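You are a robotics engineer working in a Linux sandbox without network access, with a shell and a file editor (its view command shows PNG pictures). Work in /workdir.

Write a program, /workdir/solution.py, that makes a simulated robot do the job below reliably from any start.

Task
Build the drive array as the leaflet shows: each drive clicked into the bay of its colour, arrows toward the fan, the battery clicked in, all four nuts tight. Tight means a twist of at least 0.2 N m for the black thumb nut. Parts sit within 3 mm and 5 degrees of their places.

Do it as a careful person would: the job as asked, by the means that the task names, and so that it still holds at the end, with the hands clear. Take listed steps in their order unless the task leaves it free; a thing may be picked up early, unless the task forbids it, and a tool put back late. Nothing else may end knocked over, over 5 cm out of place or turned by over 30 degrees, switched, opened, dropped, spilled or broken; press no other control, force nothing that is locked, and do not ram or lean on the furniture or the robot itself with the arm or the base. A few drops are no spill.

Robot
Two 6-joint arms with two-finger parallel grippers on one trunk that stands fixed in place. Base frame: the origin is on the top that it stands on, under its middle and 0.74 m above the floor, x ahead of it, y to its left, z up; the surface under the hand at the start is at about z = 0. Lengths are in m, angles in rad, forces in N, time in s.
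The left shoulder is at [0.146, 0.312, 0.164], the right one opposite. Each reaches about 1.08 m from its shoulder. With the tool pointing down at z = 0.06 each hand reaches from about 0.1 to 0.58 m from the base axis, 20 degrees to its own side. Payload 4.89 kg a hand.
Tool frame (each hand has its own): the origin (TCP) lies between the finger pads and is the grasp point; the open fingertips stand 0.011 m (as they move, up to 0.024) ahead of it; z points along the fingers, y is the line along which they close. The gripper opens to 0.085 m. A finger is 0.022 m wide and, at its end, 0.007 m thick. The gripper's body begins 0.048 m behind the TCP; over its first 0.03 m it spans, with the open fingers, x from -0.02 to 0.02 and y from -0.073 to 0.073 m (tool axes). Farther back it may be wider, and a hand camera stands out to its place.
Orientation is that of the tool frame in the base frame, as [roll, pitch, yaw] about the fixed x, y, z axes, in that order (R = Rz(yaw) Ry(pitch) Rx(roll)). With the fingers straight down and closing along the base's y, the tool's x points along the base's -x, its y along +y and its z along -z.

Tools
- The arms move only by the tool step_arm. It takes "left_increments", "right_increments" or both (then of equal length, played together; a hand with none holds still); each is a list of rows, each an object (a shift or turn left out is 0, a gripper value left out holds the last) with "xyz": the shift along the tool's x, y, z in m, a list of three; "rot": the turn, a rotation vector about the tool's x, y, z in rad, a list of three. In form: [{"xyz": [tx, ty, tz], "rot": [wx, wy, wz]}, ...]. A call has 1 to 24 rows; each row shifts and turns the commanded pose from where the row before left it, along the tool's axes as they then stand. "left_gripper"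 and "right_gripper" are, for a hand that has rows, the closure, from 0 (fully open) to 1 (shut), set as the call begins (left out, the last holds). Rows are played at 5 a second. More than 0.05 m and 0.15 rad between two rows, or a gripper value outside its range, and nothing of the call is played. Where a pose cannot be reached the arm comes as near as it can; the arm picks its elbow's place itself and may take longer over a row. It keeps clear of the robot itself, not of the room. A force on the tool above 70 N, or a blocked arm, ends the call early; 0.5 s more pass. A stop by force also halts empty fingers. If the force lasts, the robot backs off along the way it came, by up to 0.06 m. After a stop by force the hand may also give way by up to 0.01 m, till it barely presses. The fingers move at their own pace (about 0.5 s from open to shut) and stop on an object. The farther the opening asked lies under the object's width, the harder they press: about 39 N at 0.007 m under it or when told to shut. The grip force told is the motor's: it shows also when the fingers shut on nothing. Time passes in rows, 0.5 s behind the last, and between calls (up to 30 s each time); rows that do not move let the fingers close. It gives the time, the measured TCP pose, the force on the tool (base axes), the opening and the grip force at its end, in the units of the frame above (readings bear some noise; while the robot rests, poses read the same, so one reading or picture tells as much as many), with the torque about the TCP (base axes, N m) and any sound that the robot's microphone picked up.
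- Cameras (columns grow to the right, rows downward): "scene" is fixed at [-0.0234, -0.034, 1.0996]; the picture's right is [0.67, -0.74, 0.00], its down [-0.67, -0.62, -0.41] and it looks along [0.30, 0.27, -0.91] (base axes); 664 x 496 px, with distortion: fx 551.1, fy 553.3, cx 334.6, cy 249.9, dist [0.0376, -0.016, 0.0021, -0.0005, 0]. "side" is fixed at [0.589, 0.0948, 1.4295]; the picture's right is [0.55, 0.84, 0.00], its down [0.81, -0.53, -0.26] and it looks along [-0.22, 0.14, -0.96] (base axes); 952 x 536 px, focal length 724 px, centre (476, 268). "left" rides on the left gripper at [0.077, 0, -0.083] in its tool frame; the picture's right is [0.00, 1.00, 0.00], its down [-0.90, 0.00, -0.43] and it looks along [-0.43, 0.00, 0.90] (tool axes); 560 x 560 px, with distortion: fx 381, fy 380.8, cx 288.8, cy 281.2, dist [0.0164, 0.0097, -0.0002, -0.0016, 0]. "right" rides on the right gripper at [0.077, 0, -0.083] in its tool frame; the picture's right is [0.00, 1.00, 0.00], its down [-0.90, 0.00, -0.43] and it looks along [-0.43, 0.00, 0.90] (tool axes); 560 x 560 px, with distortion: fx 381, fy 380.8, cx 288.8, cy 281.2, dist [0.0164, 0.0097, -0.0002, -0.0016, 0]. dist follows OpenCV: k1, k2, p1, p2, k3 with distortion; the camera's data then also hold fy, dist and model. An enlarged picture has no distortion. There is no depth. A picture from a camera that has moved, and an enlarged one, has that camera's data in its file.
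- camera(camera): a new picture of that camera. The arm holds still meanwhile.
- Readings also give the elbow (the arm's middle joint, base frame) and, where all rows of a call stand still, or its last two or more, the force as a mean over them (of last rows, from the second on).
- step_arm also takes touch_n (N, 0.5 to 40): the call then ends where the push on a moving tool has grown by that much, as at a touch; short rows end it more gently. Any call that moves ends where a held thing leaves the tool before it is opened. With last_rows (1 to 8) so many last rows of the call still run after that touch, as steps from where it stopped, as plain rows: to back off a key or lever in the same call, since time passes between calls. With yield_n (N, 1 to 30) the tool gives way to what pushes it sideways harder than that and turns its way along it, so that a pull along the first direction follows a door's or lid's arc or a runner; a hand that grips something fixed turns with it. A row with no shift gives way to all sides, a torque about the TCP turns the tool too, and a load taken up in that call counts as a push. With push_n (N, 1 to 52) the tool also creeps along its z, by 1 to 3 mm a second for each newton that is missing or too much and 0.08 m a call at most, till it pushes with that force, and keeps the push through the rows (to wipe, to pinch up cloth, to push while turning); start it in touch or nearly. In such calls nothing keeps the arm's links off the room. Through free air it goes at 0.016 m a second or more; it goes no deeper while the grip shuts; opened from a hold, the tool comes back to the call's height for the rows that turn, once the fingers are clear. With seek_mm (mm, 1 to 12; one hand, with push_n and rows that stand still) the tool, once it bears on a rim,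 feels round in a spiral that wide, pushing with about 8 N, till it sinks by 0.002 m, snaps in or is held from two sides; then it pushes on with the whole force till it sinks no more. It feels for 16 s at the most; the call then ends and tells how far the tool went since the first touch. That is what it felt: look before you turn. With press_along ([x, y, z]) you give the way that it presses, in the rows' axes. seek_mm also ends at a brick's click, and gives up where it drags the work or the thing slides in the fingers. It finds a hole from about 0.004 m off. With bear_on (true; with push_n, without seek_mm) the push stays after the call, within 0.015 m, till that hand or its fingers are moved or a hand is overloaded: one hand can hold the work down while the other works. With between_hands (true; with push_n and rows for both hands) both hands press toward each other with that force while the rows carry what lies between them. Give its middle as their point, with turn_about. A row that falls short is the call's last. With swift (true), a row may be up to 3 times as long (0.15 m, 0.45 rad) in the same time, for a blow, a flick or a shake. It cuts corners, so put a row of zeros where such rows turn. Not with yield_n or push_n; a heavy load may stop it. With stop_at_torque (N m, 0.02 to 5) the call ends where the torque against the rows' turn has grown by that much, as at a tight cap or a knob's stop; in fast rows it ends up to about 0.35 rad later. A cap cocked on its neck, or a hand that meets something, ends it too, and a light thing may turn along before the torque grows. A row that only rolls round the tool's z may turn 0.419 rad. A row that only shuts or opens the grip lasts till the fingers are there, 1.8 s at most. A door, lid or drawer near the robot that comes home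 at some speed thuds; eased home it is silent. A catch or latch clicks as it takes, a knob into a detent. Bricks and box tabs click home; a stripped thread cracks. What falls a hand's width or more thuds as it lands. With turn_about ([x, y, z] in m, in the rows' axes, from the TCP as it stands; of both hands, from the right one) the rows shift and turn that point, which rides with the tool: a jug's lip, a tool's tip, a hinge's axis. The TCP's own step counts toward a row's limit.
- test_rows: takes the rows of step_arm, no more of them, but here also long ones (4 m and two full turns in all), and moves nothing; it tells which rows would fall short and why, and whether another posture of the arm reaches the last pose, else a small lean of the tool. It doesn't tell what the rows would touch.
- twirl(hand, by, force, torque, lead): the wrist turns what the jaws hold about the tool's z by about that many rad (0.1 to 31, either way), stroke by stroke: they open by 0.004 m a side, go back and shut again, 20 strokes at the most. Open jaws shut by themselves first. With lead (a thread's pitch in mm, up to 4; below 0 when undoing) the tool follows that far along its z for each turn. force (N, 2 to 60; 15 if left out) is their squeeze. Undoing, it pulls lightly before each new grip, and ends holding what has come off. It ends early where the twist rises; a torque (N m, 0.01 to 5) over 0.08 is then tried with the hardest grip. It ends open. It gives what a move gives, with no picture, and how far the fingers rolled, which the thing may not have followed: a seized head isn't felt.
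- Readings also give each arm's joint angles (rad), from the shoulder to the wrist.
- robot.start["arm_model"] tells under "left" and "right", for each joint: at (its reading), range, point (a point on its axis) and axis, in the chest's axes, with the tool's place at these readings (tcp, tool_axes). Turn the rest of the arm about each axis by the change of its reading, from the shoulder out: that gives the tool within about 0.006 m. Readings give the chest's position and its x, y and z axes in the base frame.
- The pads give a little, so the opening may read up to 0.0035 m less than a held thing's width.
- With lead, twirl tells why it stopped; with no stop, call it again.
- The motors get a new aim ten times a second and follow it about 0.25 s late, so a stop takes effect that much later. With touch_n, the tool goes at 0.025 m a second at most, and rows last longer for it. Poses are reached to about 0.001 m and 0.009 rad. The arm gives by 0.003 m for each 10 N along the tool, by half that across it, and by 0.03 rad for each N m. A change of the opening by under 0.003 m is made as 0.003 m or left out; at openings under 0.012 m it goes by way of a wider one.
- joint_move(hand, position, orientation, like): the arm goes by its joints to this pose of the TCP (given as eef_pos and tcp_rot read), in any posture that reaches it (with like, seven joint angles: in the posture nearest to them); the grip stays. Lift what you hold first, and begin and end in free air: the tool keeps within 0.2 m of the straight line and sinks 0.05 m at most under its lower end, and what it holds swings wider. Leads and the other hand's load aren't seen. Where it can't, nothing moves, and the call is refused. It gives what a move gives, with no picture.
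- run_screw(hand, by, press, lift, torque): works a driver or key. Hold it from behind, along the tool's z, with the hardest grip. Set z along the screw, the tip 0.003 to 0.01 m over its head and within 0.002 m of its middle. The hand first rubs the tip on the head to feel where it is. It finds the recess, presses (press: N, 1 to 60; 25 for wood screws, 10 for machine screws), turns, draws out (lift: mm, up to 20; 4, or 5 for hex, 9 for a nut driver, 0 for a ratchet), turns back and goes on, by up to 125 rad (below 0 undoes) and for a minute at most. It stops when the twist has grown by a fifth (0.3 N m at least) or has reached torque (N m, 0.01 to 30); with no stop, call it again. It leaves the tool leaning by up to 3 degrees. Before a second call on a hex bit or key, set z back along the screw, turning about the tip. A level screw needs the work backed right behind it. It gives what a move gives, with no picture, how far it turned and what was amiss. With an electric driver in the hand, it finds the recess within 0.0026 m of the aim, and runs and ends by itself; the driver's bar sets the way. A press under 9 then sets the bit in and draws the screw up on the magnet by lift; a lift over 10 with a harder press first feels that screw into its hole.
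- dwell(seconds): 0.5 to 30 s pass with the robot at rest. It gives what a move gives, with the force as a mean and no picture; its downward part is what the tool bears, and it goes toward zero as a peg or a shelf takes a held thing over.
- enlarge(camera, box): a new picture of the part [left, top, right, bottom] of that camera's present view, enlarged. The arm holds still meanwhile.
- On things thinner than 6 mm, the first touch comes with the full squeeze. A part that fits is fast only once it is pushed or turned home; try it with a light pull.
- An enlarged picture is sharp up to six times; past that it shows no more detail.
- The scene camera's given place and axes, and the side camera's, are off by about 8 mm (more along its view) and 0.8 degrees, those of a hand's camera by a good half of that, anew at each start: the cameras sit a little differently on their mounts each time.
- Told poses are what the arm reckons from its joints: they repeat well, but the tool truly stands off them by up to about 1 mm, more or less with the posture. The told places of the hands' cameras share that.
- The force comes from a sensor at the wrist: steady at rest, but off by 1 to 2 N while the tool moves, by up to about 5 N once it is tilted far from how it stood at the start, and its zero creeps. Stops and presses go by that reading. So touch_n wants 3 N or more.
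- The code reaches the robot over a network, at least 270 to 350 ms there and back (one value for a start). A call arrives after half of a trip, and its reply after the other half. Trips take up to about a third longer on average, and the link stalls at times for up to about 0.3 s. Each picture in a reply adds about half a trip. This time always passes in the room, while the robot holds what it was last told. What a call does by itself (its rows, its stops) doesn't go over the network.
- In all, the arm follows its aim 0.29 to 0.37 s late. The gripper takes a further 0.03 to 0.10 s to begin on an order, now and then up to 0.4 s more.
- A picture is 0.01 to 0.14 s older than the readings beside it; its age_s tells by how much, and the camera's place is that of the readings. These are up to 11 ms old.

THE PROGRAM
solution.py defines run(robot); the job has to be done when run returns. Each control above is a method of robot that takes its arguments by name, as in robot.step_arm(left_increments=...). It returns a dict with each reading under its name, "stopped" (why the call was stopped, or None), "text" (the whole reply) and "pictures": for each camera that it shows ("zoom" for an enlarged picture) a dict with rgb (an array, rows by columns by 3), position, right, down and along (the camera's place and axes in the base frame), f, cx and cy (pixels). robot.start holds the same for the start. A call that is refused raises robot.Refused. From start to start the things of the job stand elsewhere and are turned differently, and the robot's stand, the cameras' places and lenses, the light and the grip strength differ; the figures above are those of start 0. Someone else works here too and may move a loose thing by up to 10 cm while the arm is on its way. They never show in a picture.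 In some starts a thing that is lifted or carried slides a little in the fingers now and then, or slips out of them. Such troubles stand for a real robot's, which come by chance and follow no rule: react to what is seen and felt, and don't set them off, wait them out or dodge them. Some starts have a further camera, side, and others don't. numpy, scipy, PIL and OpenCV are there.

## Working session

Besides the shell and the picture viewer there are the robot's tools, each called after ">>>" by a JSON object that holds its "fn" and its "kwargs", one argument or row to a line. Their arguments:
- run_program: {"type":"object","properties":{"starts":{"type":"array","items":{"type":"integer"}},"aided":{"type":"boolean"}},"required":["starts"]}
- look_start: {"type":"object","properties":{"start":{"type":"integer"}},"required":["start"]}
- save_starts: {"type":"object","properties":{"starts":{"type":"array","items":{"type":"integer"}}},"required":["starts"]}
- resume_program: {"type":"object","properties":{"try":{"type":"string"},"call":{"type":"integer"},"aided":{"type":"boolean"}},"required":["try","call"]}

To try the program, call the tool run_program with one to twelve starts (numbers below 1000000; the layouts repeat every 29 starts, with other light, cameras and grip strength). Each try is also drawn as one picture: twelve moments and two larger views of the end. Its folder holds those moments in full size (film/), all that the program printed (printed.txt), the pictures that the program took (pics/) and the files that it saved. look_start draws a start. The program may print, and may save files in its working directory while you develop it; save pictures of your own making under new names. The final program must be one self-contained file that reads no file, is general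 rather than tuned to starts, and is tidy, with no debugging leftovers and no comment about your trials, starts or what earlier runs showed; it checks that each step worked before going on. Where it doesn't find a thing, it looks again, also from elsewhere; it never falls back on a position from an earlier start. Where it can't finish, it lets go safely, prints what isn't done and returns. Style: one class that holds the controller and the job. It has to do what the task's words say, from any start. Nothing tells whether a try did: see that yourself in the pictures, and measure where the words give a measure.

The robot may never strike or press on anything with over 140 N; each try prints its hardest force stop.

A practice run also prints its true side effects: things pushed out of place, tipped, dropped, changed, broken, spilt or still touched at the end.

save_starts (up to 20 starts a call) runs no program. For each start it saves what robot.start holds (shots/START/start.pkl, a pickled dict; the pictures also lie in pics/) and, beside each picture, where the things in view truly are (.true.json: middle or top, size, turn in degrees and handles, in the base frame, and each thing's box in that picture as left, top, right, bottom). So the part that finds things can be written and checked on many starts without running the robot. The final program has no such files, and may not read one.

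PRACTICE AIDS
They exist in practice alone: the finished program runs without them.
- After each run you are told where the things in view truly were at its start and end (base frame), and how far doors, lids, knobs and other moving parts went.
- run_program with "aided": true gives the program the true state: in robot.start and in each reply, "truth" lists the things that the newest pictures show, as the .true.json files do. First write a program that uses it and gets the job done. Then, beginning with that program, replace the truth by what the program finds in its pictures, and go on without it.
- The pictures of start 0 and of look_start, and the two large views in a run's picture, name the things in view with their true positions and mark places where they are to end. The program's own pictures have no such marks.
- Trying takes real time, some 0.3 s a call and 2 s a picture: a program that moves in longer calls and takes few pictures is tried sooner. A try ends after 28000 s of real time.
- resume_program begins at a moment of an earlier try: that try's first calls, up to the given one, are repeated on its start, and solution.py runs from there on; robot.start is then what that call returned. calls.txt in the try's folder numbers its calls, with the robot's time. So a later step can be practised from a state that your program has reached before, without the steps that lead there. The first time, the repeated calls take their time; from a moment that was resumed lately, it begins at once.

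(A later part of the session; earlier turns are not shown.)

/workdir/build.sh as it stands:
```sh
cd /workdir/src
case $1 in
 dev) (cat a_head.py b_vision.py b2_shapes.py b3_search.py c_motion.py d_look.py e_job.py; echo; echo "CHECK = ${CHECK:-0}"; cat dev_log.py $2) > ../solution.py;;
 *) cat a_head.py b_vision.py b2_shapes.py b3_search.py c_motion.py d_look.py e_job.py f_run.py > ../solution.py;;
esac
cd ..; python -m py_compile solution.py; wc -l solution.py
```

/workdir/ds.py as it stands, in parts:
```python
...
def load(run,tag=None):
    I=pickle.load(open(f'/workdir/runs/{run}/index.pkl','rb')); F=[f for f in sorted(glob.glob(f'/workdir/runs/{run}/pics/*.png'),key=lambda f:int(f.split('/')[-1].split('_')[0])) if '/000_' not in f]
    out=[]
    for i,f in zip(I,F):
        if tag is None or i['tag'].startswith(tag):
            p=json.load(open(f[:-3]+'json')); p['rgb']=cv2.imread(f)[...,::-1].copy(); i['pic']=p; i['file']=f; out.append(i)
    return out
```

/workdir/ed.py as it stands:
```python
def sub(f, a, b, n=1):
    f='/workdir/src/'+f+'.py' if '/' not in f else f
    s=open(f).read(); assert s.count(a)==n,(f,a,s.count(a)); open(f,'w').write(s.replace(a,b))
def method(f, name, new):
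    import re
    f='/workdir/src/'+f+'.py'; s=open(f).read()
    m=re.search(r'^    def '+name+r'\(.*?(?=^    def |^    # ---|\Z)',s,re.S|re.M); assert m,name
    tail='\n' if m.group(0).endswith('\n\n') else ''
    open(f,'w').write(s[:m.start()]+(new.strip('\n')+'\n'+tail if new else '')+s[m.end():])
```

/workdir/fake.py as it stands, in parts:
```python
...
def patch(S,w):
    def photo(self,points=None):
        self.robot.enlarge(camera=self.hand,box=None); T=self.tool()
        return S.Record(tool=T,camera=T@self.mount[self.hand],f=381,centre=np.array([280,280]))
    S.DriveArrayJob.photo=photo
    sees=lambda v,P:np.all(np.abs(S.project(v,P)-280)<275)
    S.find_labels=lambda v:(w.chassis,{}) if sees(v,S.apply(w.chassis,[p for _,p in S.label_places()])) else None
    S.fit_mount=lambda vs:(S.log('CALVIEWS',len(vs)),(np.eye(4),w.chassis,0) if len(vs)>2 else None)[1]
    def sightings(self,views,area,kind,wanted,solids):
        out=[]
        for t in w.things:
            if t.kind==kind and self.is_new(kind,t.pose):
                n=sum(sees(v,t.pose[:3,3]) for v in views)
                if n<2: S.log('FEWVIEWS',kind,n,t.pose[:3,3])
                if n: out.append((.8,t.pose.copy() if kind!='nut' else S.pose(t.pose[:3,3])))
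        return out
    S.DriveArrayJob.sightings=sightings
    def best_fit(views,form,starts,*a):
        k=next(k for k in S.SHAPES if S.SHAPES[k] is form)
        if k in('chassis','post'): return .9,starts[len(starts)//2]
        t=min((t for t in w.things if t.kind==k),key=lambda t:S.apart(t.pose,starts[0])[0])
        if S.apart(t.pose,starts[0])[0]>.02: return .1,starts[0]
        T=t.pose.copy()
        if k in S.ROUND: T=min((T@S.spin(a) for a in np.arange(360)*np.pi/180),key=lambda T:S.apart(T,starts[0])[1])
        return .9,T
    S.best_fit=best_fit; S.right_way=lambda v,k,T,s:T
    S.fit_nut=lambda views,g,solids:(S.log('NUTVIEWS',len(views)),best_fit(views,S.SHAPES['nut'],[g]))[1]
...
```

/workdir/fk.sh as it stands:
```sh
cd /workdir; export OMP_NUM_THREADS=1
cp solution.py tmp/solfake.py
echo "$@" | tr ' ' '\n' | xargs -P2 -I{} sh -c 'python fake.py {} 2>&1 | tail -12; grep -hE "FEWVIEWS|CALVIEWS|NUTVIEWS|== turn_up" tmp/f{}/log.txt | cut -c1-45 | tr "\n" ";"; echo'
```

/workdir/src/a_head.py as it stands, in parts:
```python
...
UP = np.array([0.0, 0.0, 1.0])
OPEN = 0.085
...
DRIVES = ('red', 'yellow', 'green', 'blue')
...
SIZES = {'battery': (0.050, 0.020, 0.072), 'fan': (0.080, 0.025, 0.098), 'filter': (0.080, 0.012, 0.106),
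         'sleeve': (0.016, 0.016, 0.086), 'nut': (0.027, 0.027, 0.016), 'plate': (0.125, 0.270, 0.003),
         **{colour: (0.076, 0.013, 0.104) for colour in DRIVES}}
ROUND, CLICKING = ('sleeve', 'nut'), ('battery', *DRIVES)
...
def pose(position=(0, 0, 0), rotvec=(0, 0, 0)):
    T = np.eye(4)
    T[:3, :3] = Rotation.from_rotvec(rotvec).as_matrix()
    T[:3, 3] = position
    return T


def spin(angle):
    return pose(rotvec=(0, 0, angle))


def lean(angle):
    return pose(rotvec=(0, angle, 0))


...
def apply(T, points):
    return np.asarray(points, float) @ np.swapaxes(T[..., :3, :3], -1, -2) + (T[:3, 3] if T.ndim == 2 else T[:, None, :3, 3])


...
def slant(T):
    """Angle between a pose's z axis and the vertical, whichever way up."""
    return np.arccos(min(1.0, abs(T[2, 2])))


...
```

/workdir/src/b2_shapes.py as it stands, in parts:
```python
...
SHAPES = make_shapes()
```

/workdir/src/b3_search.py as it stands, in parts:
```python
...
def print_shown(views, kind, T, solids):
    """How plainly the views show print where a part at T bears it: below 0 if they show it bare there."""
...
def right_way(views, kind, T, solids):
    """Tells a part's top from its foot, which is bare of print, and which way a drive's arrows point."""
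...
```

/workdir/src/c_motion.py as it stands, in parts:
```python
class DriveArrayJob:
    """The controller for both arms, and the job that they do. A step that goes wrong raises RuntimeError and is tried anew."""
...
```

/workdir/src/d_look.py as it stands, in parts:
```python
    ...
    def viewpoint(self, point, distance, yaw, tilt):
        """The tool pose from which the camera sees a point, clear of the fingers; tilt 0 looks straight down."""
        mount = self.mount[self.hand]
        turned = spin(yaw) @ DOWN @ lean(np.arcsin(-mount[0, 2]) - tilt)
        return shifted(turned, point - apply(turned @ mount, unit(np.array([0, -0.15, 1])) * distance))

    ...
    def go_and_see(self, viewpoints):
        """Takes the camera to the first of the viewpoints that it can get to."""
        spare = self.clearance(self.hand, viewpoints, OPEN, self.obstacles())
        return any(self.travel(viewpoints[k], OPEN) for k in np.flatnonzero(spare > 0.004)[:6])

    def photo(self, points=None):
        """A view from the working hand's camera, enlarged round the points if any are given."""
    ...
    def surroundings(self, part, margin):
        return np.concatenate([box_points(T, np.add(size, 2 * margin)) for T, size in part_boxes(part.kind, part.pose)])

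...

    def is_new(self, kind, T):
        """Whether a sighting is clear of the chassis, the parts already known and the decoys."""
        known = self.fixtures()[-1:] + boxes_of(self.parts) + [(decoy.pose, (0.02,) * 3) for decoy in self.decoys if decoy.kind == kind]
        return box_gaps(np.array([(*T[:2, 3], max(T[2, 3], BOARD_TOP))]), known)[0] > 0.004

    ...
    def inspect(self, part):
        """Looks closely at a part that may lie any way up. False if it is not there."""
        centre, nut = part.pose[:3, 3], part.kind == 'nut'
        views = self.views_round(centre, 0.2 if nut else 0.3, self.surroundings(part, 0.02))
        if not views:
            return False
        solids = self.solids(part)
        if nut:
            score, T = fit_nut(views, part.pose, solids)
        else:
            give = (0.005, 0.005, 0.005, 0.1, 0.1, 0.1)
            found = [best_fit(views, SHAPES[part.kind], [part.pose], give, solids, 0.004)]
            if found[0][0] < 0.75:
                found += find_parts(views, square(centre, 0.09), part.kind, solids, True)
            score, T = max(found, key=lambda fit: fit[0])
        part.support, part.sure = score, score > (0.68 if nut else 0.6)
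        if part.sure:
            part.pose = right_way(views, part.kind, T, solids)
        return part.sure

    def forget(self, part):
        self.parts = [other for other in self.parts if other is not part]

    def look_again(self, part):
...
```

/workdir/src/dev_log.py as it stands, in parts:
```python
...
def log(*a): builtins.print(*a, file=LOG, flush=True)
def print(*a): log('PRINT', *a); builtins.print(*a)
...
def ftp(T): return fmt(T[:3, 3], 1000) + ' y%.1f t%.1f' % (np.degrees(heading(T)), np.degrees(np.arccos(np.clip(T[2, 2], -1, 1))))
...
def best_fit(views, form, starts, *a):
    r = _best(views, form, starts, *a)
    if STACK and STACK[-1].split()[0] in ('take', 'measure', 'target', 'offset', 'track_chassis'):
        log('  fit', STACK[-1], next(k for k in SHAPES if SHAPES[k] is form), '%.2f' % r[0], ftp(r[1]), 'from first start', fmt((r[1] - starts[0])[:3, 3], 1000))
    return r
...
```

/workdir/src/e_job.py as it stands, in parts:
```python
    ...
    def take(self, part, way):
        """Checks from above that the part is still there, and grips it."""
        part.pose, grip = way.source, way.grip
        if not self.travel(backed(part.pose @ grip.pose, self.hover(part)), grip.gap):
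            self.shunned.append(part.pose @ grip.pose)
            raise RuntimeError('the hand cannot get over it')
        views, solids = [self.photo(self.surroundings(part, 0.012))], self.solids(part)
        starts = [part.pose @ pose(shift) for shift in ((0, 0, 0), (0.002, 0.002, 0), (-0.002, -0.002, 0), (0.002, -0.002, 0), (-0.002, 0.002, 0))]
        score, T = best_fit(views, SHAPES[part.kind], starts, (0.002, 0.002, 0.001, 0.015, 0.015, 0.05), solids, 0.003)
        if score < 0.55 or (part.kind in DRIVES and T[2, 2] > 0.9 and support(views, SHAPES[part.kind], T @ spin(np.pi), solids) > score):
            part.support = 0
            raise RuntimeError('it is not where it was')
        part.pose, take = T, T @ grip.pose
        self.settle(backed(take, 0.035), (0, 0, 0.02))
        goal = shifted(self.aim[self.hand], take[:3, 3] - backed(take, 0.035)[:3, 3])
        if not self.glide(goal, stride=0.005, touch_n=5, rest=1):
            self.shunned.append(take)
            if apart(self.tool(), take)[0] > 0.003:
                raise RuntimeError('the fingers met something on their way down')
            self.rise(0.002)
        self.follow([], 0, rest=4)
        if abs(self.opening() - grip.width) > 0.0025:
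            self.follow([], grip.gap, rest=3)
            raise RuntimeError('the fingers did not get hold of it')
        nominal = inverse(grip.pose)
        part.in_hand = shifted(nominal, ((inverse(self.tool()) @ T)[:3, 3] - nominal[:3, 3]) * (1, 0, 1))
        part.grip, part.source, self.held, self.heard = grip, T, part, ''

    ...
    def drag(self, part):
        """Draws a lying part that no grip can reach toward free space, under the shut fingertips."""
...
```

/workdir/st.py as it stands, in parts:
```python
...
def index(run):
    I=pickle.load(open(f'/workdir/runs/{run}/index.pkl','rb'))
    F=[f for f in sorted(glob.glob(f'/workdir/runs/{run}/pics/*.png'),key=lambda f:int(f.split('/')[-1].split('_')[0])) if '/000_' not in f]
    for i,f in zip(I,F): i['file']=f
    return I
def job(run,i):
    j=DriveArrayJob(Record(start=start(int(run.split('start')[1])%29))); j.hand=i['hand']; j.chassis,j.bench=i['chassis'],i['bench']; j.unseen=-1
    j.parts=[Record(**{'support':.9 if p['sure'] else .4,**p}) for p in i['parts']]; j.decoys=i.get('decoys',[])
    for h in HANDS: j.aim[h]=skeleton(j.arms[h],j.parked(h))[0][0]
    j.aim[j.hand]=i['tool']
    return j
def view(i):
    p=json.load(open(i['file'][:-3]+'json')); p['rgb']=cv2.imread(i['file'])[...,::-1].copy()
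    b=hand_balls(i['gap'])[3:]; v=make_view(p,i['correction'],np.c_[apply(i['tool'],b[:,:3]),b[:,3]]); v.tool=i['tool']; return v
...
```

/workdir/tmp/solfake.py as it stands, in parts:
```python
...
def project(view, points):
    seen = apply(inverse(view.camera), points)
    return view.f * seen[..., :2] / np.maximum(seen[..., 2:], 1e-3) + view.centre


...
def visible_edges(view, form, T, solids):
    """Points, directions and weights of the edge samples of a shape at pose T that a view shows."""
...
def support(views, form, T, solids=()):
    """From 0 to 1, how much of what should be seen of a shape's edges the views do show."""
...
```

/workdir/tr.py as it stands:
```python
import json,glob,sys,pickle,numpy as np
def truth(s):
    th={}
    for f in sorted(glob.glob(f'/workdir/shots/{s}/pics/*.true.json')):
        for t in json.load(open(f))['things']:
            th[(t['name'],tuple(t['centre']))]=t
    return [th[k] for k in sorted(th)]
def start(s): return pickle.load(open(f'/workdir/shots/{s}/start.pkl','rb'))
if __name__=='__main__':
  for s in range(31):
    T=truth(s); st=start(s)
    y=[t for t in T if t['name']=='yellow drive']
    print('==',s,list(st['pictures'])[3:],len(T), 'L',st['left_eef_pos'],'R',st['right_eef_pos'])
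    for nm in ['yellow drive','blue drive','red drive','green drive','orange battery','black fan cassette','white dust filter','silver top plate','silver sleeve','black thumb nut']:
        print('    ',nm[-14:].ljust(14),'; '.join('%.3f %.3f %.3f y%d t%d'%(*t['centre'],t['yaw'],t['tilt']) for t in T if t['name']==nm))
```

```bash
cd /workdir; cut -c1-230 runs/020_start85/log.txt | head -90
```

```text
===== inspect blue [100.6 10.0 10.5] y-148.7 t91.1
2 step R 341s [77.4 10.9 215.1] [0.2 2.6 173.0] F [0.4 -0.4 0.1] g85.3 c=0.0 
3 pic  [156, 84, 419, 347]
5 step R 346s [98.6 -14.9 214.6] [-0.3 2.9 -95.8] F [-0.1 0.0 -0.1] g85.3 c=0.0 
6 pic  [150, 88, 405, 344]
8 step R 351s [122.3 6.4 215.1] [0.3 3.2 -3.7] F [0.2 -0.6 -0.3] g85.3 c=0.0 
9 pic  [149, 77, 411, 339]
INSPECT True [100.5 10.7 10.2] y31.7 t92.5
===== install blue [100.5 10.7 10.2] y31.7 t92.5
WAY None
===== turn_up blue [100.5 10.7 10.2] y31.7 t92.5
WAY None
WAY None
WAY None
===== drag blue [100.5 10.7 10.2] y31.7 t92.5
10 TEST right hand would fall short: row 24 (row 24: the arm would meet the robot's body; short by 0.02 m and 0.0 rad; no clear posture reaches the last pose from here; it does with the tool turned by [-0.262, 0.0, 0.0] rad about 
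14 step R 363s [100.1 8.6 71.4] [-0.4 -0.3 -135.3] F [0.2 -0.2 0.2] g0.0 c=1.0 
15 step R 366s [100.1 9.1 42.2] [-0.4 -0.3 -135.2] F [-0.1 -0.1 1.2] g0.0 touch_n=3.5 stopped in row 12 (right hand): TOUCH
16 step R 370s [90.1 57.2 38.6] [-0.3 -0.3 -135.3] F [0.4 -0.9 0.2] g0.0 push_n=4 
17 step R 371s [90.0 57.1 88.3] [-0.4 -0.3 -135.3] F [-0.1 -0.5 -0.1] g0.0  
19 step R 375s [47.7 -10.0 296.4] [0.0 3.0 -158.5] F [-0.1 -0.6 0.2] g85.3 c=0.0 
20 pic drag blue/look_again blue [0, 0, 560, 560]
22 step R 380s [94.4 -46.0 297.1] [0.1 2.9 -95.5] F [0.1 -0.1 -0.1] g85.3 c=0.0 
23 pic drag blue/look_again blue [0, 0, 560, 560]
25 step R 385s [156.3 7.6 296.7] [-0.1 2.9 -3.2] F [-0.1 -0.2 0.1] g85.3 c=0.0 
26 pic drag blue/look_again blue [0, 0, 560, 560]
SIGHT blue 0.66 [100.6 24.7 6.2] y-158.1 t90.7
===== inspect blue [100.6 24.7 6.2] y-158.1 t90.7
28 step R 396s [122.5 23.6 208.8] [-0.0 2.9 -3.2] F [0.2 0.2 -0.1] g85.3 c=0.0 
29 pic  [149, 85, 407, 343]
31 step R 401s [99.1 2.0 208.9] [-0.0 3.1 -94.8] F [0.3 0.3 0.1] g85.3 c=0.0 
32 pic  [149, 86, 401, 338]
34 step R 406s [77.8 27.4 208.8] [-0.2 3.2 173.2] F [0.2 -0.4 0.1] g85.3 c=0.0 
35 pic  [148, 84, 409, 345]
INSPECT True [100.8 24.5 6.1] y22.0 t89.7
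===== install blue [100.8 24.5 6.1] y22.0 t89.7
WAY None
===== turn_up blue [100.8 24.5 6.1] y22.0 t89.7
WAY None
WAY None
WAY None
===== drag blue [100.8 24.5 6.1] y22.0 t89.7
39 step R 414s [101.2 25.1 65.8] [-0.1 0.0 179.9] F [-0.1 0.1 -0.1] g0.0 c=1.0 
40 step R 417s [101.4 25.4 36.6] [-0.1 0.0 179.9] F [-0.2 -0.6 0.9] g0.0 touch_n=3.5 right hand out of reach, approached as far as the arm can: row 12 (row 12: the arm would meet the robot's body; short by 0.003 m and 0.0 rad) | s
41 step R 420s [91.0 74.6 36.6] [0.1 0.0 179.9] F [0.5 -2.6 3.9] g0.0 push_n=4 
42 step R 422s [90.8 74.4 84.5] [-0.1 0.0 179.9] F [-0.0 -0.4 -0.2] g0.0  
44 step R 426s [48.6 3.8 295.7] [-0.3 3.0 -158.6] F [-0.2 -0.8 0.2] g85.3 c=0.0 
45 pic drag blue/look_again blue [0, 0, 560, 560]
47 step R 430s [96.0 -32.6 295.8] [-0.2 3.0 -95.6] F [-0.2 -0.0 -0.1] g85.3 c=0.0 
48 pic drag blue/look_again blue [0, 0, 560, 560]
50 step R 435s [157.9 20.9 295.8] [0.3 3.2 -3.7] F [-0.4 -0.2 -0.2] g85.3 c=0.0 
51 pic drag blue/look_again blue [0, 0, 560, 560]
SIGHT blue 0.70 [94.8 61.4 5.8] y-158.2 t90.5
===== inspect blue [94.8 61.4 5.8] y-158.2 t90.5
53 step R 446s [117.3 59.9 207.7] [0.0 3.2 -2.8] F [0.2 0.1 0.1] g85.3 c=0.0 
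54 pic  [149, 84, 407, 343]
56 step R 450s [93.8 39.4 207.5] [0.0 3.4 -94.0] F [0.4 0.1 0.0] g85.3 c=0.0 
57 pic  [149, 84, 402, 336]
59 step R 455s [73.7 63.8 207.4] [-0.1 2.9 173.8] F [0.1 -0.4 0.3] g85.3 c=0.0 
60 pic  [148, 83, 410, 345]
INSPECT True [95.0 61.1 6.0] y21.9 t89.6
===== install blue [95.0 61.1 6.0] y21.9 t89.6
WAY None
===== turn_up blue [95.0 61.1 6.0] y21.9 t89.6
WAY None
WAY None
WAY None
===== drag blue [95.0 61.1 6.0] y21.9 t89.6
64 step R 463s [95.0 61.0 64.7] [-0.2 -0.1 179.9] F [-0.1 0.1 -0.2] g0.0 c=1.0 
65 step R 466s [96.0 61.6 36.4] [-0.2 -0.1 179.9] F [0.0 0.1 1.1] g0.0 touch_n=3.5 stopped in row 11 (right hand): TOUCH
66 step R 470s [85.2 110.7 36.5] [-0.1 0.0 179.9] F [1.2 -1.6 3.9] g0.0 push_n=4 
67 step R 471s [84.9 110.6 85.0] [-0.2 -0.1 179.9] F [-0.1 -0.2 -0.2] g0.0  
69 step R 475s [39.1 66.4 295.6] [-0.0 3.0 174.1] F [-0.3 -0.7 0.4] g84.8 c=0.0 
70 pic drag blue/look_again blue [0, 0, 560, 560]
72 step R 480s [90.3 5.2 295.9] [0.2 2.9 -94.2] F [-0.2 -0.0 0.0] g84.8 c=0.0 
73 pic drag blue/look_again blue [0, 0, 560, 560]
75 step R 485s [152.3 58.5 296.0] [-0.0 3.1 -2.5] F [-0.3 -0.3 -0.1] g84.8 c=0.0 
76 pic drag blue/look_again blue [0, 0, 560, 560]
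SIGHT blue 0.76 [86.1 102.6 5.7] y-158.3 t90.4
===== inspect blue [86.1 102.6 5.7] y-158.3 t90.4
78 step R 496s [108.1 101.8 208.1] [0.1 3.3 -1.1] F [0.1 0.3 -0.2] g84.8 c=0.0 
79 pic  [149, 85, 405, 341]
81 step R 500s [84.8 80.0 208.5] [-0.0 2.8 -92.9] F [0.3 -0.0 -0.1] g84.8 c=0.0 
82 pic  [150, 89, 399, 339]
84 step R 505s [64.1 103.6 207.9] [-0.1 2.9 175.5] F [0.3 -0.5 -0.0] g84.8 c=0.0 
85 pic  [150, 85, 409, 344]
INSPECT True [86.4 102.4 5.8] y21.9 t89.9
===== install blue [86.4 102.4 5.8] y21.9 t89.9
WAY None
===== turn_up blue [86.4 102.4 5.8] y21.9 t89.9
```

```bash
cd /workdir; cut -c1-200 runs/020_start85/log.txt | grep -vE " pic " | sed -n '72,170p'
```

```text
89 step R 515s [85.3 101.5 69.7] [-0.0 -0.1 -67.9] F [0.0 -0.0 0.4] g84.8 c=0.0 
  fit take blue blue 0.82 [86.4 102.5 6.4] y21.8 t89.9 from first start [0.0 0.1 0.6]
91 step R 517s [86.5 102.8 55.2] [0.0 -0.1 -68.5] F [-0.1 -0.2 0.1] g84.8  
92 step R 519s [86.4 103.1 20.3] [0.0 -0.1 -68.4] F [0.0 0.2 0.1] g84.8 touch_n=5 
93 step R 522s [86.4 103.2 20.7] [0.0 0.0 -68.4] F [-0.1 -0.6 2.5] g75.9 c=1.0 
94 step R 524s [86.4 102.9 55.4] [0.0 0.0 -68.4] F [0.2 -0.1 -1.7] g75.9 touch_n=15 
96 step R 530s [376.4 310.6 66.6] [-0.0 0.1 -90.1] F [0.3 -0.0 -1.3] g75.9  
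  fit measure blue 0.78 [377.4 310.4 52.4] y-0.1 t89.7 from first start [0.2 0.8 -2.4]
INHAND [-0.2 -0.2 14.2] y-90.0 t90.5 moved [-0.2 -0.2 -0.3]
98 step R 532s [376.8 309.8 42.6] [-0.3 0.5 -90.1] F [0.0 -0.2 -0.9] g75.9  
99 step R 535s [376.8 309.7 30.0] [-0.3 0.4 -90.0] F [0.0 -0.3 -0.8] g75.9 touch_n=3.5 stopped in row 7 (right hand): TOUCH
100 step R 536s [376.8 309.7 30.0] [-0.3 0.5 -90.1] F [0.0 -0.2 0.1] g83.2 c=0.02 
101 step R 538s [377.0 310.0 80.4] [-0.3 0.5 -90.1] F [-0.2 -0.4 -0.7] g83.2  
===== inspect blue [376.9 310.0 15.8] y0.0 t89.9
103 step R 542s [398.1 301.8 219.5] [-0.2 3.1 -22.0] F [-0.1 -0.3 -0.5] g83.2 c=0.0 
106 step R 547s [367.8 288.6 219.0] [-0.0 3.2 -113.4] F [0.2 0.1 -0.1] g83.2 c=0.0 
109 step R 552s [357.1 318.8 219.4] [-0.2 2.8 154.9] F [0.1 -0.4 -0.2] g83.2 c=0.0 
INSPECT True [377.6 309.6 14.8] y-0.2 t89.5
===== install blue [377.6 309.6 14.8] y-0.2 t89.5
WAY None
===== turn_up blue [377.6 309.6 14.8] y-0.2 t89.5
WAY right cost 1.43 gap 85 grip [0.0 16.0 9.3] y90.0 t60.0 take [377.6 300.5 30.9] y89.8 t29.5 put [97.5 -134.3 63.3] y90.0 t60.0
114 step R 561s [378.3 300.0 81.9] [-0.1 29.7 -90.1] F [-0.1 -0.2 0.1] g83.2 c=0.0 
  fit take blue blue 0.57 [377.8 310.2 15.1] y-0.2 t89.5 from first start [0.2 0.6 0.2]
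116 step R 563s [378.2 300.9 65.7] [-0.6 29.6 -89.9] F [-0.2 0.0 -0.2] g83.2  
117 step R 566s [377.8 301.0 30.1] [-0.6 29.6 -89.9] F [-0.1 -0.6 0.2] g83.2 touch_n=5 
118 step R 568s [377.8 300.8 30.3] [-0.7 29.6 -89.9] F [-0.2 -0.5 0.2] g75.9 c=1.0 
119 step R 570s [377.6 300.7 65.2] [-0.7 29.6 -89.9] F [0.0 -0.1 -1.7] g75.9 touch_n=15 
121 step R 578s [97.8 -135.5 257.4] [0.3 -59.7 -90.3] F [-0.3 -0.9 -1.0] g75.9  
122 step R 580s [97.5 -135.1 97.9] [0.2 -59.9 -90.3] F [-0.4 -1.1 -1.2] g75.9  
  fit measure blue 0.63 [98.6 -149.9 88.7] y0.2 t0.6 from first start [0.3 0.5 -2.4]
INHAND [-0.8 -0.3 17.4] y-89.8 t119.8 moved [-0.8 -0.3 -1.1]
124 step R 583s [96.7 -135.9 75.0] [-0.7 -60.0 -89.5] F [-0.6 -1.2 -1.2] g75.9  
125 step R 585s [96.9 -135.8 60.5] [-0.8 -60.0 -89.4] F [-0.1 -1.1 0.6] g75.9 touch_n=3.5 stopped in row 7 (right hand): TOUCH
126 step R 587s [96.9 -135.8 60.5] [-0.8 -60.0 -89.4] F [-0.4 -1.2 0.3] g83.2 c=0.02 
127 step R 589s [96.6 -135.9 110.4] [-0.8 -60.0 -89.4] F [-0.4 -1.4 -0.1] g83.2  
===== inspect blue [97.1 -150.4 51.1] y0.3 t0.3
129 step R 594s [118.9 -152.7 254.0] [0.1 2.9 -6.1] F [-0.1 -0.3 -0.9] g83.2 c=0.0 
132 step R 599s [93.8 -173.7 254.3] [0.1 3.0 -98.0] F [0.2 -0.1 -0.2] g83.2 c=0.0 
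135 step R 604s [74.7 -147.3 254.3] [0.1 2.9 170.6] F [-0.0 -0.6 -0.2] g83.2 c=0.0 
INSPECT True [97.7 -150.3 51.0] y0.3 t180.0
===== install blue [97.7 -150.3 51.0] y0.3 t180.0
WAY None
===== turn_up blue [97.7 -150.3 51.0] y0.3 t180.0
WAY None
WAY right cost 0.93 gap 25 grip [39.8 -0.0 -53.8] y-0.0 t135.0 take [137.5 -150.1 104.8] y0.3 t45.0 put [43.7 -150.3 79.8] y0.0 t45.0
140 step R 635s [136.6 -150.5 155.0] [-0.3 -45.0 -179.4] F [-0.1 -0.4 -1.4] g25.2 c=0.71 
  fit take blue blue 0.83 [97.4 -150.6 51.0] y0.4 t179.6 from first start [-0.3 -0.2 -0.1]
142 step R 637s [136.9 -150.3 139.9] [0.4 -44.8 -179.3] F [0.3 -0.2 -1.4] g25.2  
143 step R 639s [136.6 -149.4 104.5] [0.4 -44.8 -179.3] F [-0.1 -0.4 -1.4] g25.2 touch_n=5 
144 step R 641s [136.7 -149.5 104.6] [0.2 -44.4 -179.2] F [0.5 -0.3 -1.1] g13.3 c=1.0 
145 step R 644s [136.0 -149.6 140.2] [0.3 -44.5 -179.3] F [0.6 -0.1 -3.1] g13.3 touch_n=15 
147 step R 650s [44.0 -150.3 115.2] [-0.1 45.0 179.8] F [-1.1 -1.3 0.8] g13.3  
  fit measure blue 0.78 [97.5 -150.0 75.0] y-15.0 t90.6 from first start [-0.2 -0.0 -2.3]
INHAND [-9.4 -0.0 65.5] y-180.0 t44.4 moved [0.5 -0.0 -0.6]
149 step R 652s [43.8 -150.6 91.6] [-0.2 45.4 179.6] F [-0.9 -1.3 0.6] g13.3  
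150 step R 655s [43.8 -149.6 77.8] [-0.2 45.6 179.6] F [-1.1 -1.3 1.7] g12.7 touch_n=3.5 stopped in row 7 (right hand): TOUCH
151 step R 657s [43.9 -149.6 77.8] [-0.2 45.6 179.7] F [-0.9 -1.5 1.9] g20.3 c=0.76 
152 step R 658s [42.9 -150.5 128.2] [-0.2 45.6 179.7] F [-0.8 -1.8 1.5] g20.3  
===== inspect blue [97.2 -149.8 38.7] y-93.2 t90.0
154 step R 663s [74.2 -145.8 242.3] [-0.1 3.2 170.5] F [-0.2 -0.7 0.1] g85.3 c=0.0 
157 step R 668s [92.9 -171.3 242.6] [-0.1 2.7 -98.1] F [-0.1 -0.1 -0.0] g85.3 c=0.0 
160 step R 672s [119.0 -151.6 242.3] [0.2 3.1 -6.1] F [-0.1 -0.5 -0.1] g85.3 c=0.0 
INSPECT True [97.1 -149.3 37.3] y-162.0 t89.8
===== install blue [97.1 -149.3 37.3] y-162.0 t89.8
WAY None
===== turn_up blue [97.1 -149.3 37.3] y-162.0 t89.8
WAY right cost 1.00 gap 25 grip [42.9 -0.0 9.7] y180.0 t60.0 take [106.7 -149.4 80.2] y-0.4 t29.8 put [377.1 327.0 72.7] y90.0 t60.0
165 step R 682s [106.0 -148.4 130.8] [0.2 -30.1 179.3] F [0.6 -0.4 -0.7] g25.2 c=0.71 
166 step R 683s [105.9 -148.3 130.6] [0.1 -30.1 179.5] F [0.6 -0.5 -0.9] g25.2 c=0.71 
  fit take blue blue 0.81 [97.5 -149.4 37.2] y-98.9 t90.0 from first start [0.4 -0.2 -0.1]
168 step R 685s [107.1 -150.4 115.0] [-0.9 -29.6 -180.0] F [0.7 0.1 -1.1] g25.2  
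169 step R 688s [107.4 -150.2 79.7] [-0.9 -29.7 -180.0] F [0.5 -0.2 -0.6] g25.2 touch_n=5 
170 step R 690s [107.5 -150.2 79.8] [-0.8 -29.7 -180.0] F [0.6 -0.3 -0.1] g12.7 c=1.0 
171 step R 692s [107.2 -150.7 114.4] [-0.9 -29.6 -180.0] F [0.5 -0.1 -2.5] g12.7 touch_n=15 
173 step R 699s [386.4 312.7 125.3] [-9.5 55.5 -101.8] F [0.4 -1.1 -0.8] g12.7  
174 step R 701s [377.3 326.6 107.5] [-0.2 60.0 -90.3] F [0.3 -1.1 -0.6] g12.7  
PRINT CAP
cpu 74.982866089 clock 701.1
```

```bash
cd /workdir; export OMP_NUM_THREADS=1; python - <<'EOF'
from ed import *
sub('/workdir/fake.py',"S.best_fit=best_fit;","S.best_fit=best_fit; S.support=lambda *a:0;")
EOF
bash build.sh dev; (timeout 560 python t32.py drop 016 > tmp/t32.out 2>&1 &) ; timeout 560 bash fk.sh 4 24; cat tmp/t32.out
```

```text
1747 solution.py
24 The drive array is built.
24 clock 829 calls 239 pics 88 cpu 45
CALVIEWS 7;CALVIEWS 7;NUTVIEWS 3;NUTVIEWS 3;NUTVIEWS 3;NUTVIEWS 3;
4 The drive array is built.
4 clock 936 calls 270 pics 101 cpu 68
CALVIEWS 7;CALVIEWS 7;===== turn_up fan [392.0 -304.0 31.0] y-107.0;NUTVIEWS 3;NUTVIEWS 3;NUTVIEWS 3;===== turn_up nut [113.0 -40.0 8.0] y0.0 t0.0;NUTVIEWS 3;NUTVIEWS 3;
102 battery (-117.0, 0) 0.5s 0.84/1 t0 | 102 filter (-104.0, 31) 14.0s 0.80/1 t31 | 104 battery (90.0, 4) 17.5s 0.79/1 t3 | 104 fan (-90.0, 41) 12.4s 0.68/1 t41 | 107 red (0.0, 88) 20.0s 0.56/1 t88 | 107 filter (-90.0, 0) 1.4s 0.80/1 t0 | 82 red (-88.0, 42) 10.4s 0.73/2 t41 | 82 fan (-89.0, 0) 0.5s 0.82/2 t1 | 
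```

```bash
cd /workdir; export OMP_NUM_THREADS=1; cat > src/dev_drop.py <<'EOF'

# ---- deliberate drops
import random
PLAN = {}
_follow, _travel, _init = DriveArrayJob.follow, DriveArrayJob.travel, DriveArrayJob.__init__
def init(self, robot):
    _init(self, robot)
    rng = random.Random(SEED + int(1e4 * (robot.start['left_eef_pos'][0] + 3 * robot.start['right_eef_pos'][1] + robot.start['pictures']['scene']['position'][0])))
    for kinds in GROUPS:
        kind = rng.choice(kinds); PLAN[kind] = [rng.randrange(4) if kind in ROUND else 0, rng.uniform(0.02, 0.95) ** 1.5]
    log('PLAN', PLAN)
def travel(self, goal, gap=None):
    self.doom = None
    if self.held and self.held.kind in PLAN:
        PLAN[self.held.kind][0] -= 1
        if PLAN[self.held.kind][0] < 0: self.doom = PLAN.pop(self.held.kind)[1]
    return _travel(self, goal, gap)
def follow(self, poses, gap=None, rest=2, **options):
    if getattr(self, 'doom', None):
        k, self.doom = max(1, int(self.doom * len(poses))), None
        _follow(self, poses[:k], rest=1)
        part, self.held = self.held, None
        _follow(self, [], min(part.grip.width + 0.012, OPEN), rest=5); _follow(self, [], 0, rest=3); part.support = 0
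        log('DROP', part.kind, ftp(part.pose), [(t['name'], t['centre'], t['yaw'], t['tilt']) for t in self.robot.camera(camera='scene').get('truth', []) if part.kind in t['name']])
        raise RuntimeError('TEST DROP')
    return _follow(self, poses, gap, rest, **options)
DriveArrayJob.__init__, DriveArrayJob.travel, DriveArrayJob.follow = init, travel, follow
_step = DriveArrayJob.do_step
def do_step(self, kinds):
    if kinds[0] == STOP: print('DONE'); raise TimeoutError
    try: _step(self, kinds)
    except RuntimeError as e:
        print('STEP FAILED', kinds, e)
        if self.held or kinds[0] == 'sleeve' or kinds[0] == 'plate': raise
DriveArrayJob.do_step = do_step
EOF
cat > src/dev_dropA.py <<'EOF'
SEED = 0; GROUPS = [('yellow', 'blue', 'green', 'red', 'battery'), ('fan', 'filter')]; CAP = 1300; STOP = 'sleeve'
EOF
cat > src/dev_dropB.py <<'EOF'
SEED = 0; GROUPS = [('sleeve',), ('plate',), ('nut',)]; CAP = 2300; STOP = ''
EOF
sed -i 's/cat dev_log.py $2)/cat dev_log.py $2 $3)/' build.sh; bash build.sh dev dev_drop.py dev_dropB.py; sleep 120; cat tmp/t32.out
```

```text
1783 solution.py
102 battery (-117.0, 0) 0.5s 0.84/1 t0 | 102 filter (-104.0, 31) 14.0s 0.80/1 t31 | 104 battery (90.0, 4) 17.5s 0.79/1 t3 | 104 fan (-90.0, 41) 12.4s 0.68/1 t41 | 107 red (0.0, 88) 20.0s 0.56/1 t88 | 107 filter (-90.0, 0) 1.4s 0.80/1 t0 | 82 red (-88.0, 42) 10.4s 0.73/2 t41 | 82 fan (-89.0, 0) 0.5s 0.82/2 t1 | 83 blue (-79.0, 36) 9.1s 0.71/2 t36 | 83 filter (-32.0, 90) 8.8s 0.82/1 t89 | 84 blue (-90.0, 0) 0.5s 0.75/0 t1 | 84 filter (-84.0, 180) 0.5s 0.70/1 t0 | 85 blue (0.0, 92) 9.7s 0.68/1 t88 | 85 filter (-90.0, 0) 8.1s 0.79/0 t0 | 86 blue (-89.0, 0) 0.6s 0.79/1 t0 | 86 fan (-90.0, 14) 9.0s 0.74/2 t14 | 87 yellow (180.0, 91) 9.0s 0.58/1 t90 | 91 blue (-89.0, 0) 0.5s 0.81/1 t0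 | 91 fan (3.0, 32) 12.5s 0.77/1 t32 | 95 blue (30.0, 90) 10.8s 0.74/1 t89 | 95 fan (76.0, 82) 11.7s 0.71/2 t81 | 97 yellow (90.0, 90) 11.9s 0.76/1 t90 | 97 fan (-91.0, 15) 10.1s 0.62/2 t16 | 
```

```bash
cd /workdir; for k in battery yellow blue green red fan filter sleeve plate nut; do echo -n "$k: "; grep -h "fit take $k" runs/01[3568]_*/log.txt runs/020*/log.txt | awk '{print $5}' | sort | head -14 | tr '\n' ' '; echo; done; grep -B1 -h "not where it was" runs/01[3568]_*/log.txt | grep fit | cut -c1-120
```

```text
battery: 0.80 0.81 0.81 0.81 0.81 0.82 0.82 0.83 0.83 0.83 0.83 0.83 0.83 0.83 
yellow: 0.28 0.78 0.78 0.84 0.85 0.85 0.86 0.86 0.86 0.86 0.86 0.86 0.86 0.87 
blue: 0.57 0.73 0.80 0.81 0.82 0.83 0.84 0.85 0.86 0.88 0.88 0.88 0.88 0.88 
green: 0.80 0.81 0.82 0.82 0.83 0.83 0.83 0.84 0.84 0.84 0.84 0.86 0.86 0.86 
red: 0.66 0.82 0.83 0.84 0.85 0.85 0.85 0.86 0.86 0.86 0.86 0.86 0.87 0.87 
fan: 0.73 0.76 0.80 0.80 0.81 0.81 0.81 0.81 0.81 0.81 0.81 0.81 0.81 0.82 
filter: 0.77 0.81 0.82 0.82 0.83 0.83 0.83 0.83 0.83 0.84 0.84 0.84 0.84 0.84 
sleeve: 0.72 0.75 0.75 0.76 0.76 0.76 0.77 0.77 0.77 0.77 0.78 0.78 0.78 0.78 
plate: 0.71 0.72 0.75 0.76 0.76 0.76 0.76 0.76 0.76 0.77 0.77 0.78 0.78 0.78 
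nut: 0.19 0.34 0.70 0.76 0.76 0.76 0.76 0.78 0.78 0.78 0.78 0.79 0.79 0.79 
  fit take nut nut 0.19 [89.8 -46.4 6.7] y20.2 t0.3 from first start [-0.4 0.8 -0.0]
  fit take nut nut 0.34 [157.4 -97.9 7.5] y-67.8 t0.5 from first start [-0.6 0.7 -0.0]
  fit take yellow yellow 0.28 [430.7 480.1 16.6] y0.3 t90.2 from first start [4.3 0.0 2.6]
```

```bash
cd /workdir; export OMP_NUM_THREADS=1; cat > t35.py <<'EOF'
exec(open('st.py').read())
run='020_start85'; I=index(run); ims=[]
for n in (90,115,123,104):
    i=[i for i in I if i['n']==n][0]; v=view(i); j=job(run,i); p=[p for p in j.parts if p.kind=='blue'][0]
    s,T=best_fit([v],SHAPES['blue'],[p.pose],(.002,)*3+(.03,)*3,[],.003); print(n,s)
    im=(255*(v.rgb/255)**.7).astype(np.uint8)[...,::-1].copy()
    for q in project(v,apply(T,visible_edges(v,SHAPES['blue'],T,[])[0])): cv2.circle(im,q.round().astype(int).tolist(),2,(255,0,255),-1)
    ims.append(cv2.resize(im,(450,450),interpolation=cv2.INTER_AREA))
cv2.imwrite('v/a.png',np.hstack(ims))
EOF
ls runs/020_start85/pics | head -3; python t35.py
```

```text
239_zoom.json
239_zoom.png
243_zoom.json
90 0.7462202913684627
115 0.8662100799080316
123 0.0
104 0.3247493230018927
```

View /workdir/v/a.png

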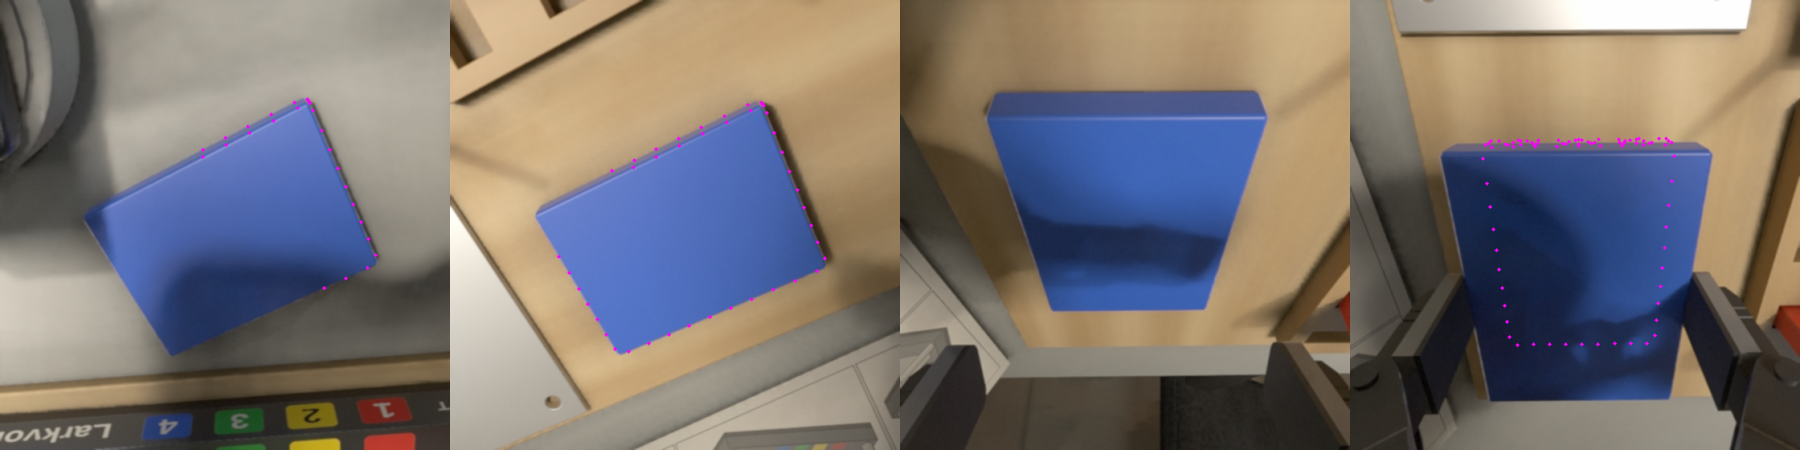

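```bash
cd /workdir; export OMP_NUM_THREADS=1; ls runs/020_start85/pics/*.png | wc -l; python - <<'EOF'
import pickle
print(len(pickle.load(open('runs/020_start85/index.pkl','rb'))))
EOF
ls runs/020_start85/pics/*.png | head -3; cat > t35.py <<'EOF'
exec(open('st.py').read())
run='020_start85'; I=index(run); ims=[]
F=sorted(glob.glob(f'runs/{run}/pics/*.png'),key=lambda f:int(f.split('/')[-1].split('_')[0]))
for i in I:
    i['file']=min(F,key=lambda f:np.linalg.norm(np.array(json.load(open(f[:-3]+'json'))['position'])-apply(i['tool'],(.077,0,-.083))))
for ns in ((54,57,60),(79,82,85),(104,107,110)):
    V=[i for i in I if i['n'] in ns]; views=[view(i) for i in V]; j=job(run,V[0]); p=[p for p in j.parts if p.kind=='blue'][0]
    s,T=best_fit(views,SHAPES['blue'],[p.pose],(.002,)*3+(.03,)*3,[],.003); print(ns,s)
    for a in (0,np.pi):
      for b in (0,np.pi):
        H=T@lean(a)@spin(b); print('  top',H[:3,2],'label',-H[:3,1],['%.2f'%print_shown([v],'blue',H,[]) for v in views],'%.2f'%support(views,SHAPES['blue'],H,[]))
for v in views:
    im=(255*(v.rgb/255)**.7).astype(np.uint8)[...,::-1].copy()
    ims.append(cv2.resize(im,(500,500),interpolation=cv2.INTER_AREA))
cv2.imwrite('v/a.png',np.hstack(ims))
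EOF
python t35.py
```

```text
38
37
runs/020_start85/pics/239_zoom.png
runs/020_start85/pics/243_zoom.png
runs/020_start85/pics/246_zoom.png
(54, 57, 60) 0.7709486297165057
  top [-0.4  0.9 -0. ] label [ 0. -0. -1.] ['0.00', '0.00', '0.00'] 0.77
  top [-0.4  0.9 -0. ] label [-0.  0.  1.] ['-0.92', '-0.72', '-0.97'] 0.77
  top [ 0.4 -0.9  0. ] label [ 0. -0. -1.] ['0.00', '0.00', '0.00'] 0.76
  top [ 0.4 -0.9  0. ] label [-0.  0.  1.] ['-0.31', '-0.21', '0.04'] 0.76
(79, 82, 85) 0.8739906965965951
  top [-0.4  0.9 -0. ] label [-0. -0. -1.] ['0.00', '0.00', '0.00'] 0.87
  top [-0.4  0.9 -0. ] label [0. 0. 1.] ['-0.92', '-0.59', '-0.97'] 0.87
  top [ 0.4 -0.9  0. ] label [-0. -0. -1.] ['0.00', '0.00', '0.00'] 0.85
  top [ 0.4 -0.9  0. ] label [0. 0. 1.] ['-0.96', '-0.99', '-0.63'] 0.85
(104, 107, 110) 0.8659525123936572
  top [-0. -1.  0.] label [-0. -0. -1.] ['0.00', '0.00', '0.00'] 0.87
  top [-0. -1.  0.] label [0. 0. 1.] ['-0.96', '-0.99', '-0.93'] 0.87
  top [ 0.  1. -0.] label [-0. -0. -1.] ['0.00', '0.00', '0.00'] 0.89
  top [ 0.  1. -0.] label [0. 0. 1.] ['-0.92', '-0.89', '-0.96'] 0.89
```

View /workdir/v/a.png

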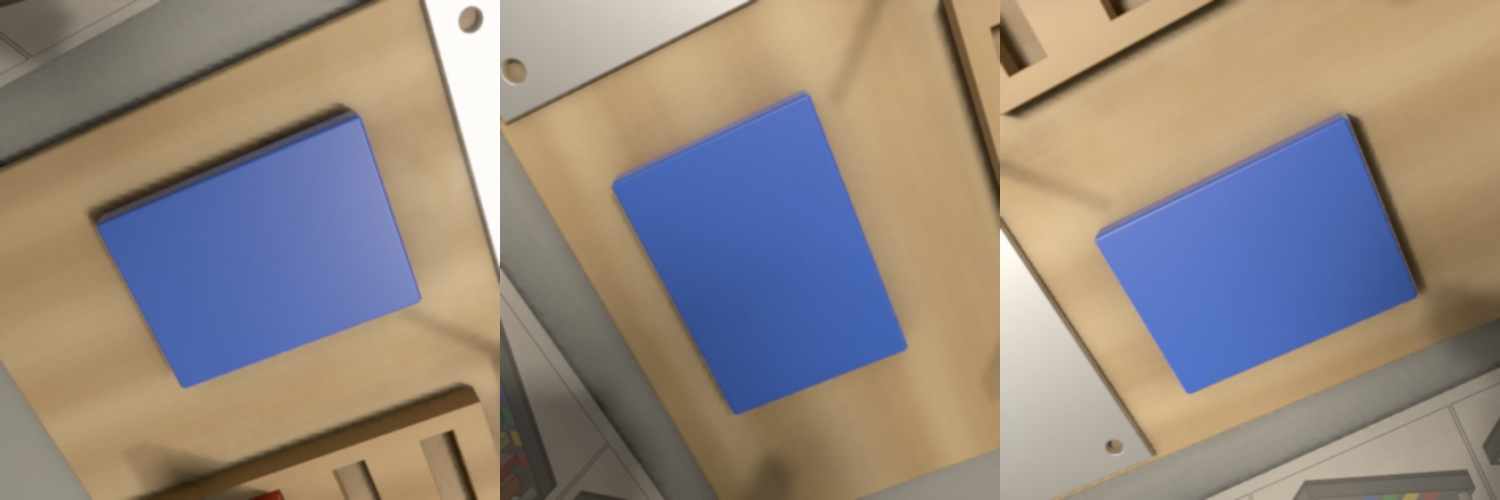

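```bash
cd /workdir; export OMP_NUM_THREADS=1; python - <<'EOF'
from ed import *
sub('d_look','''        if part.sure:
            part.pose = right_way(views, part.kind, T, solids)
        return part.sure
''','''        if part.sure:
            part.pose = T
            if part.kind in DRIVES and slant(T) > 0.9:
                views += self.end_view(part)
            part.pose = right_way(views, part.kind, T, solids)
        return part.sure
''')
sub('d_look','''    def is_new(self''','''    def end_view(self, part):
        """A low view of one end of a lying part, if the camera can get there."""
        ends = [(apply(part.pose, end * UP * SIZES[part.kind][2] / 2), np.arctan2(*-end * part.pose[1::-1, 2])) for end in (1, -1)]
        viewpoints = [self.viewpoint(point, 0.28, yaw + turn, tilt) for tilt in (0.85, 0.65) for turn in (0, 0.5, -0.5) for point, yaw in ends]
        return [self.photo(self.surroundings(part, 0.02))] if self.go_and_see(viewpoints) else []

    def is_new(self''')
sub('e_job','if score < 0.55 or (part.kind in DRIVES','if score < 0.5 or (part.kind in DRIVES')
EOF
bash build.sh dev dev_drop.py dev_dropB.py
```

```text
1792 solution.py
```

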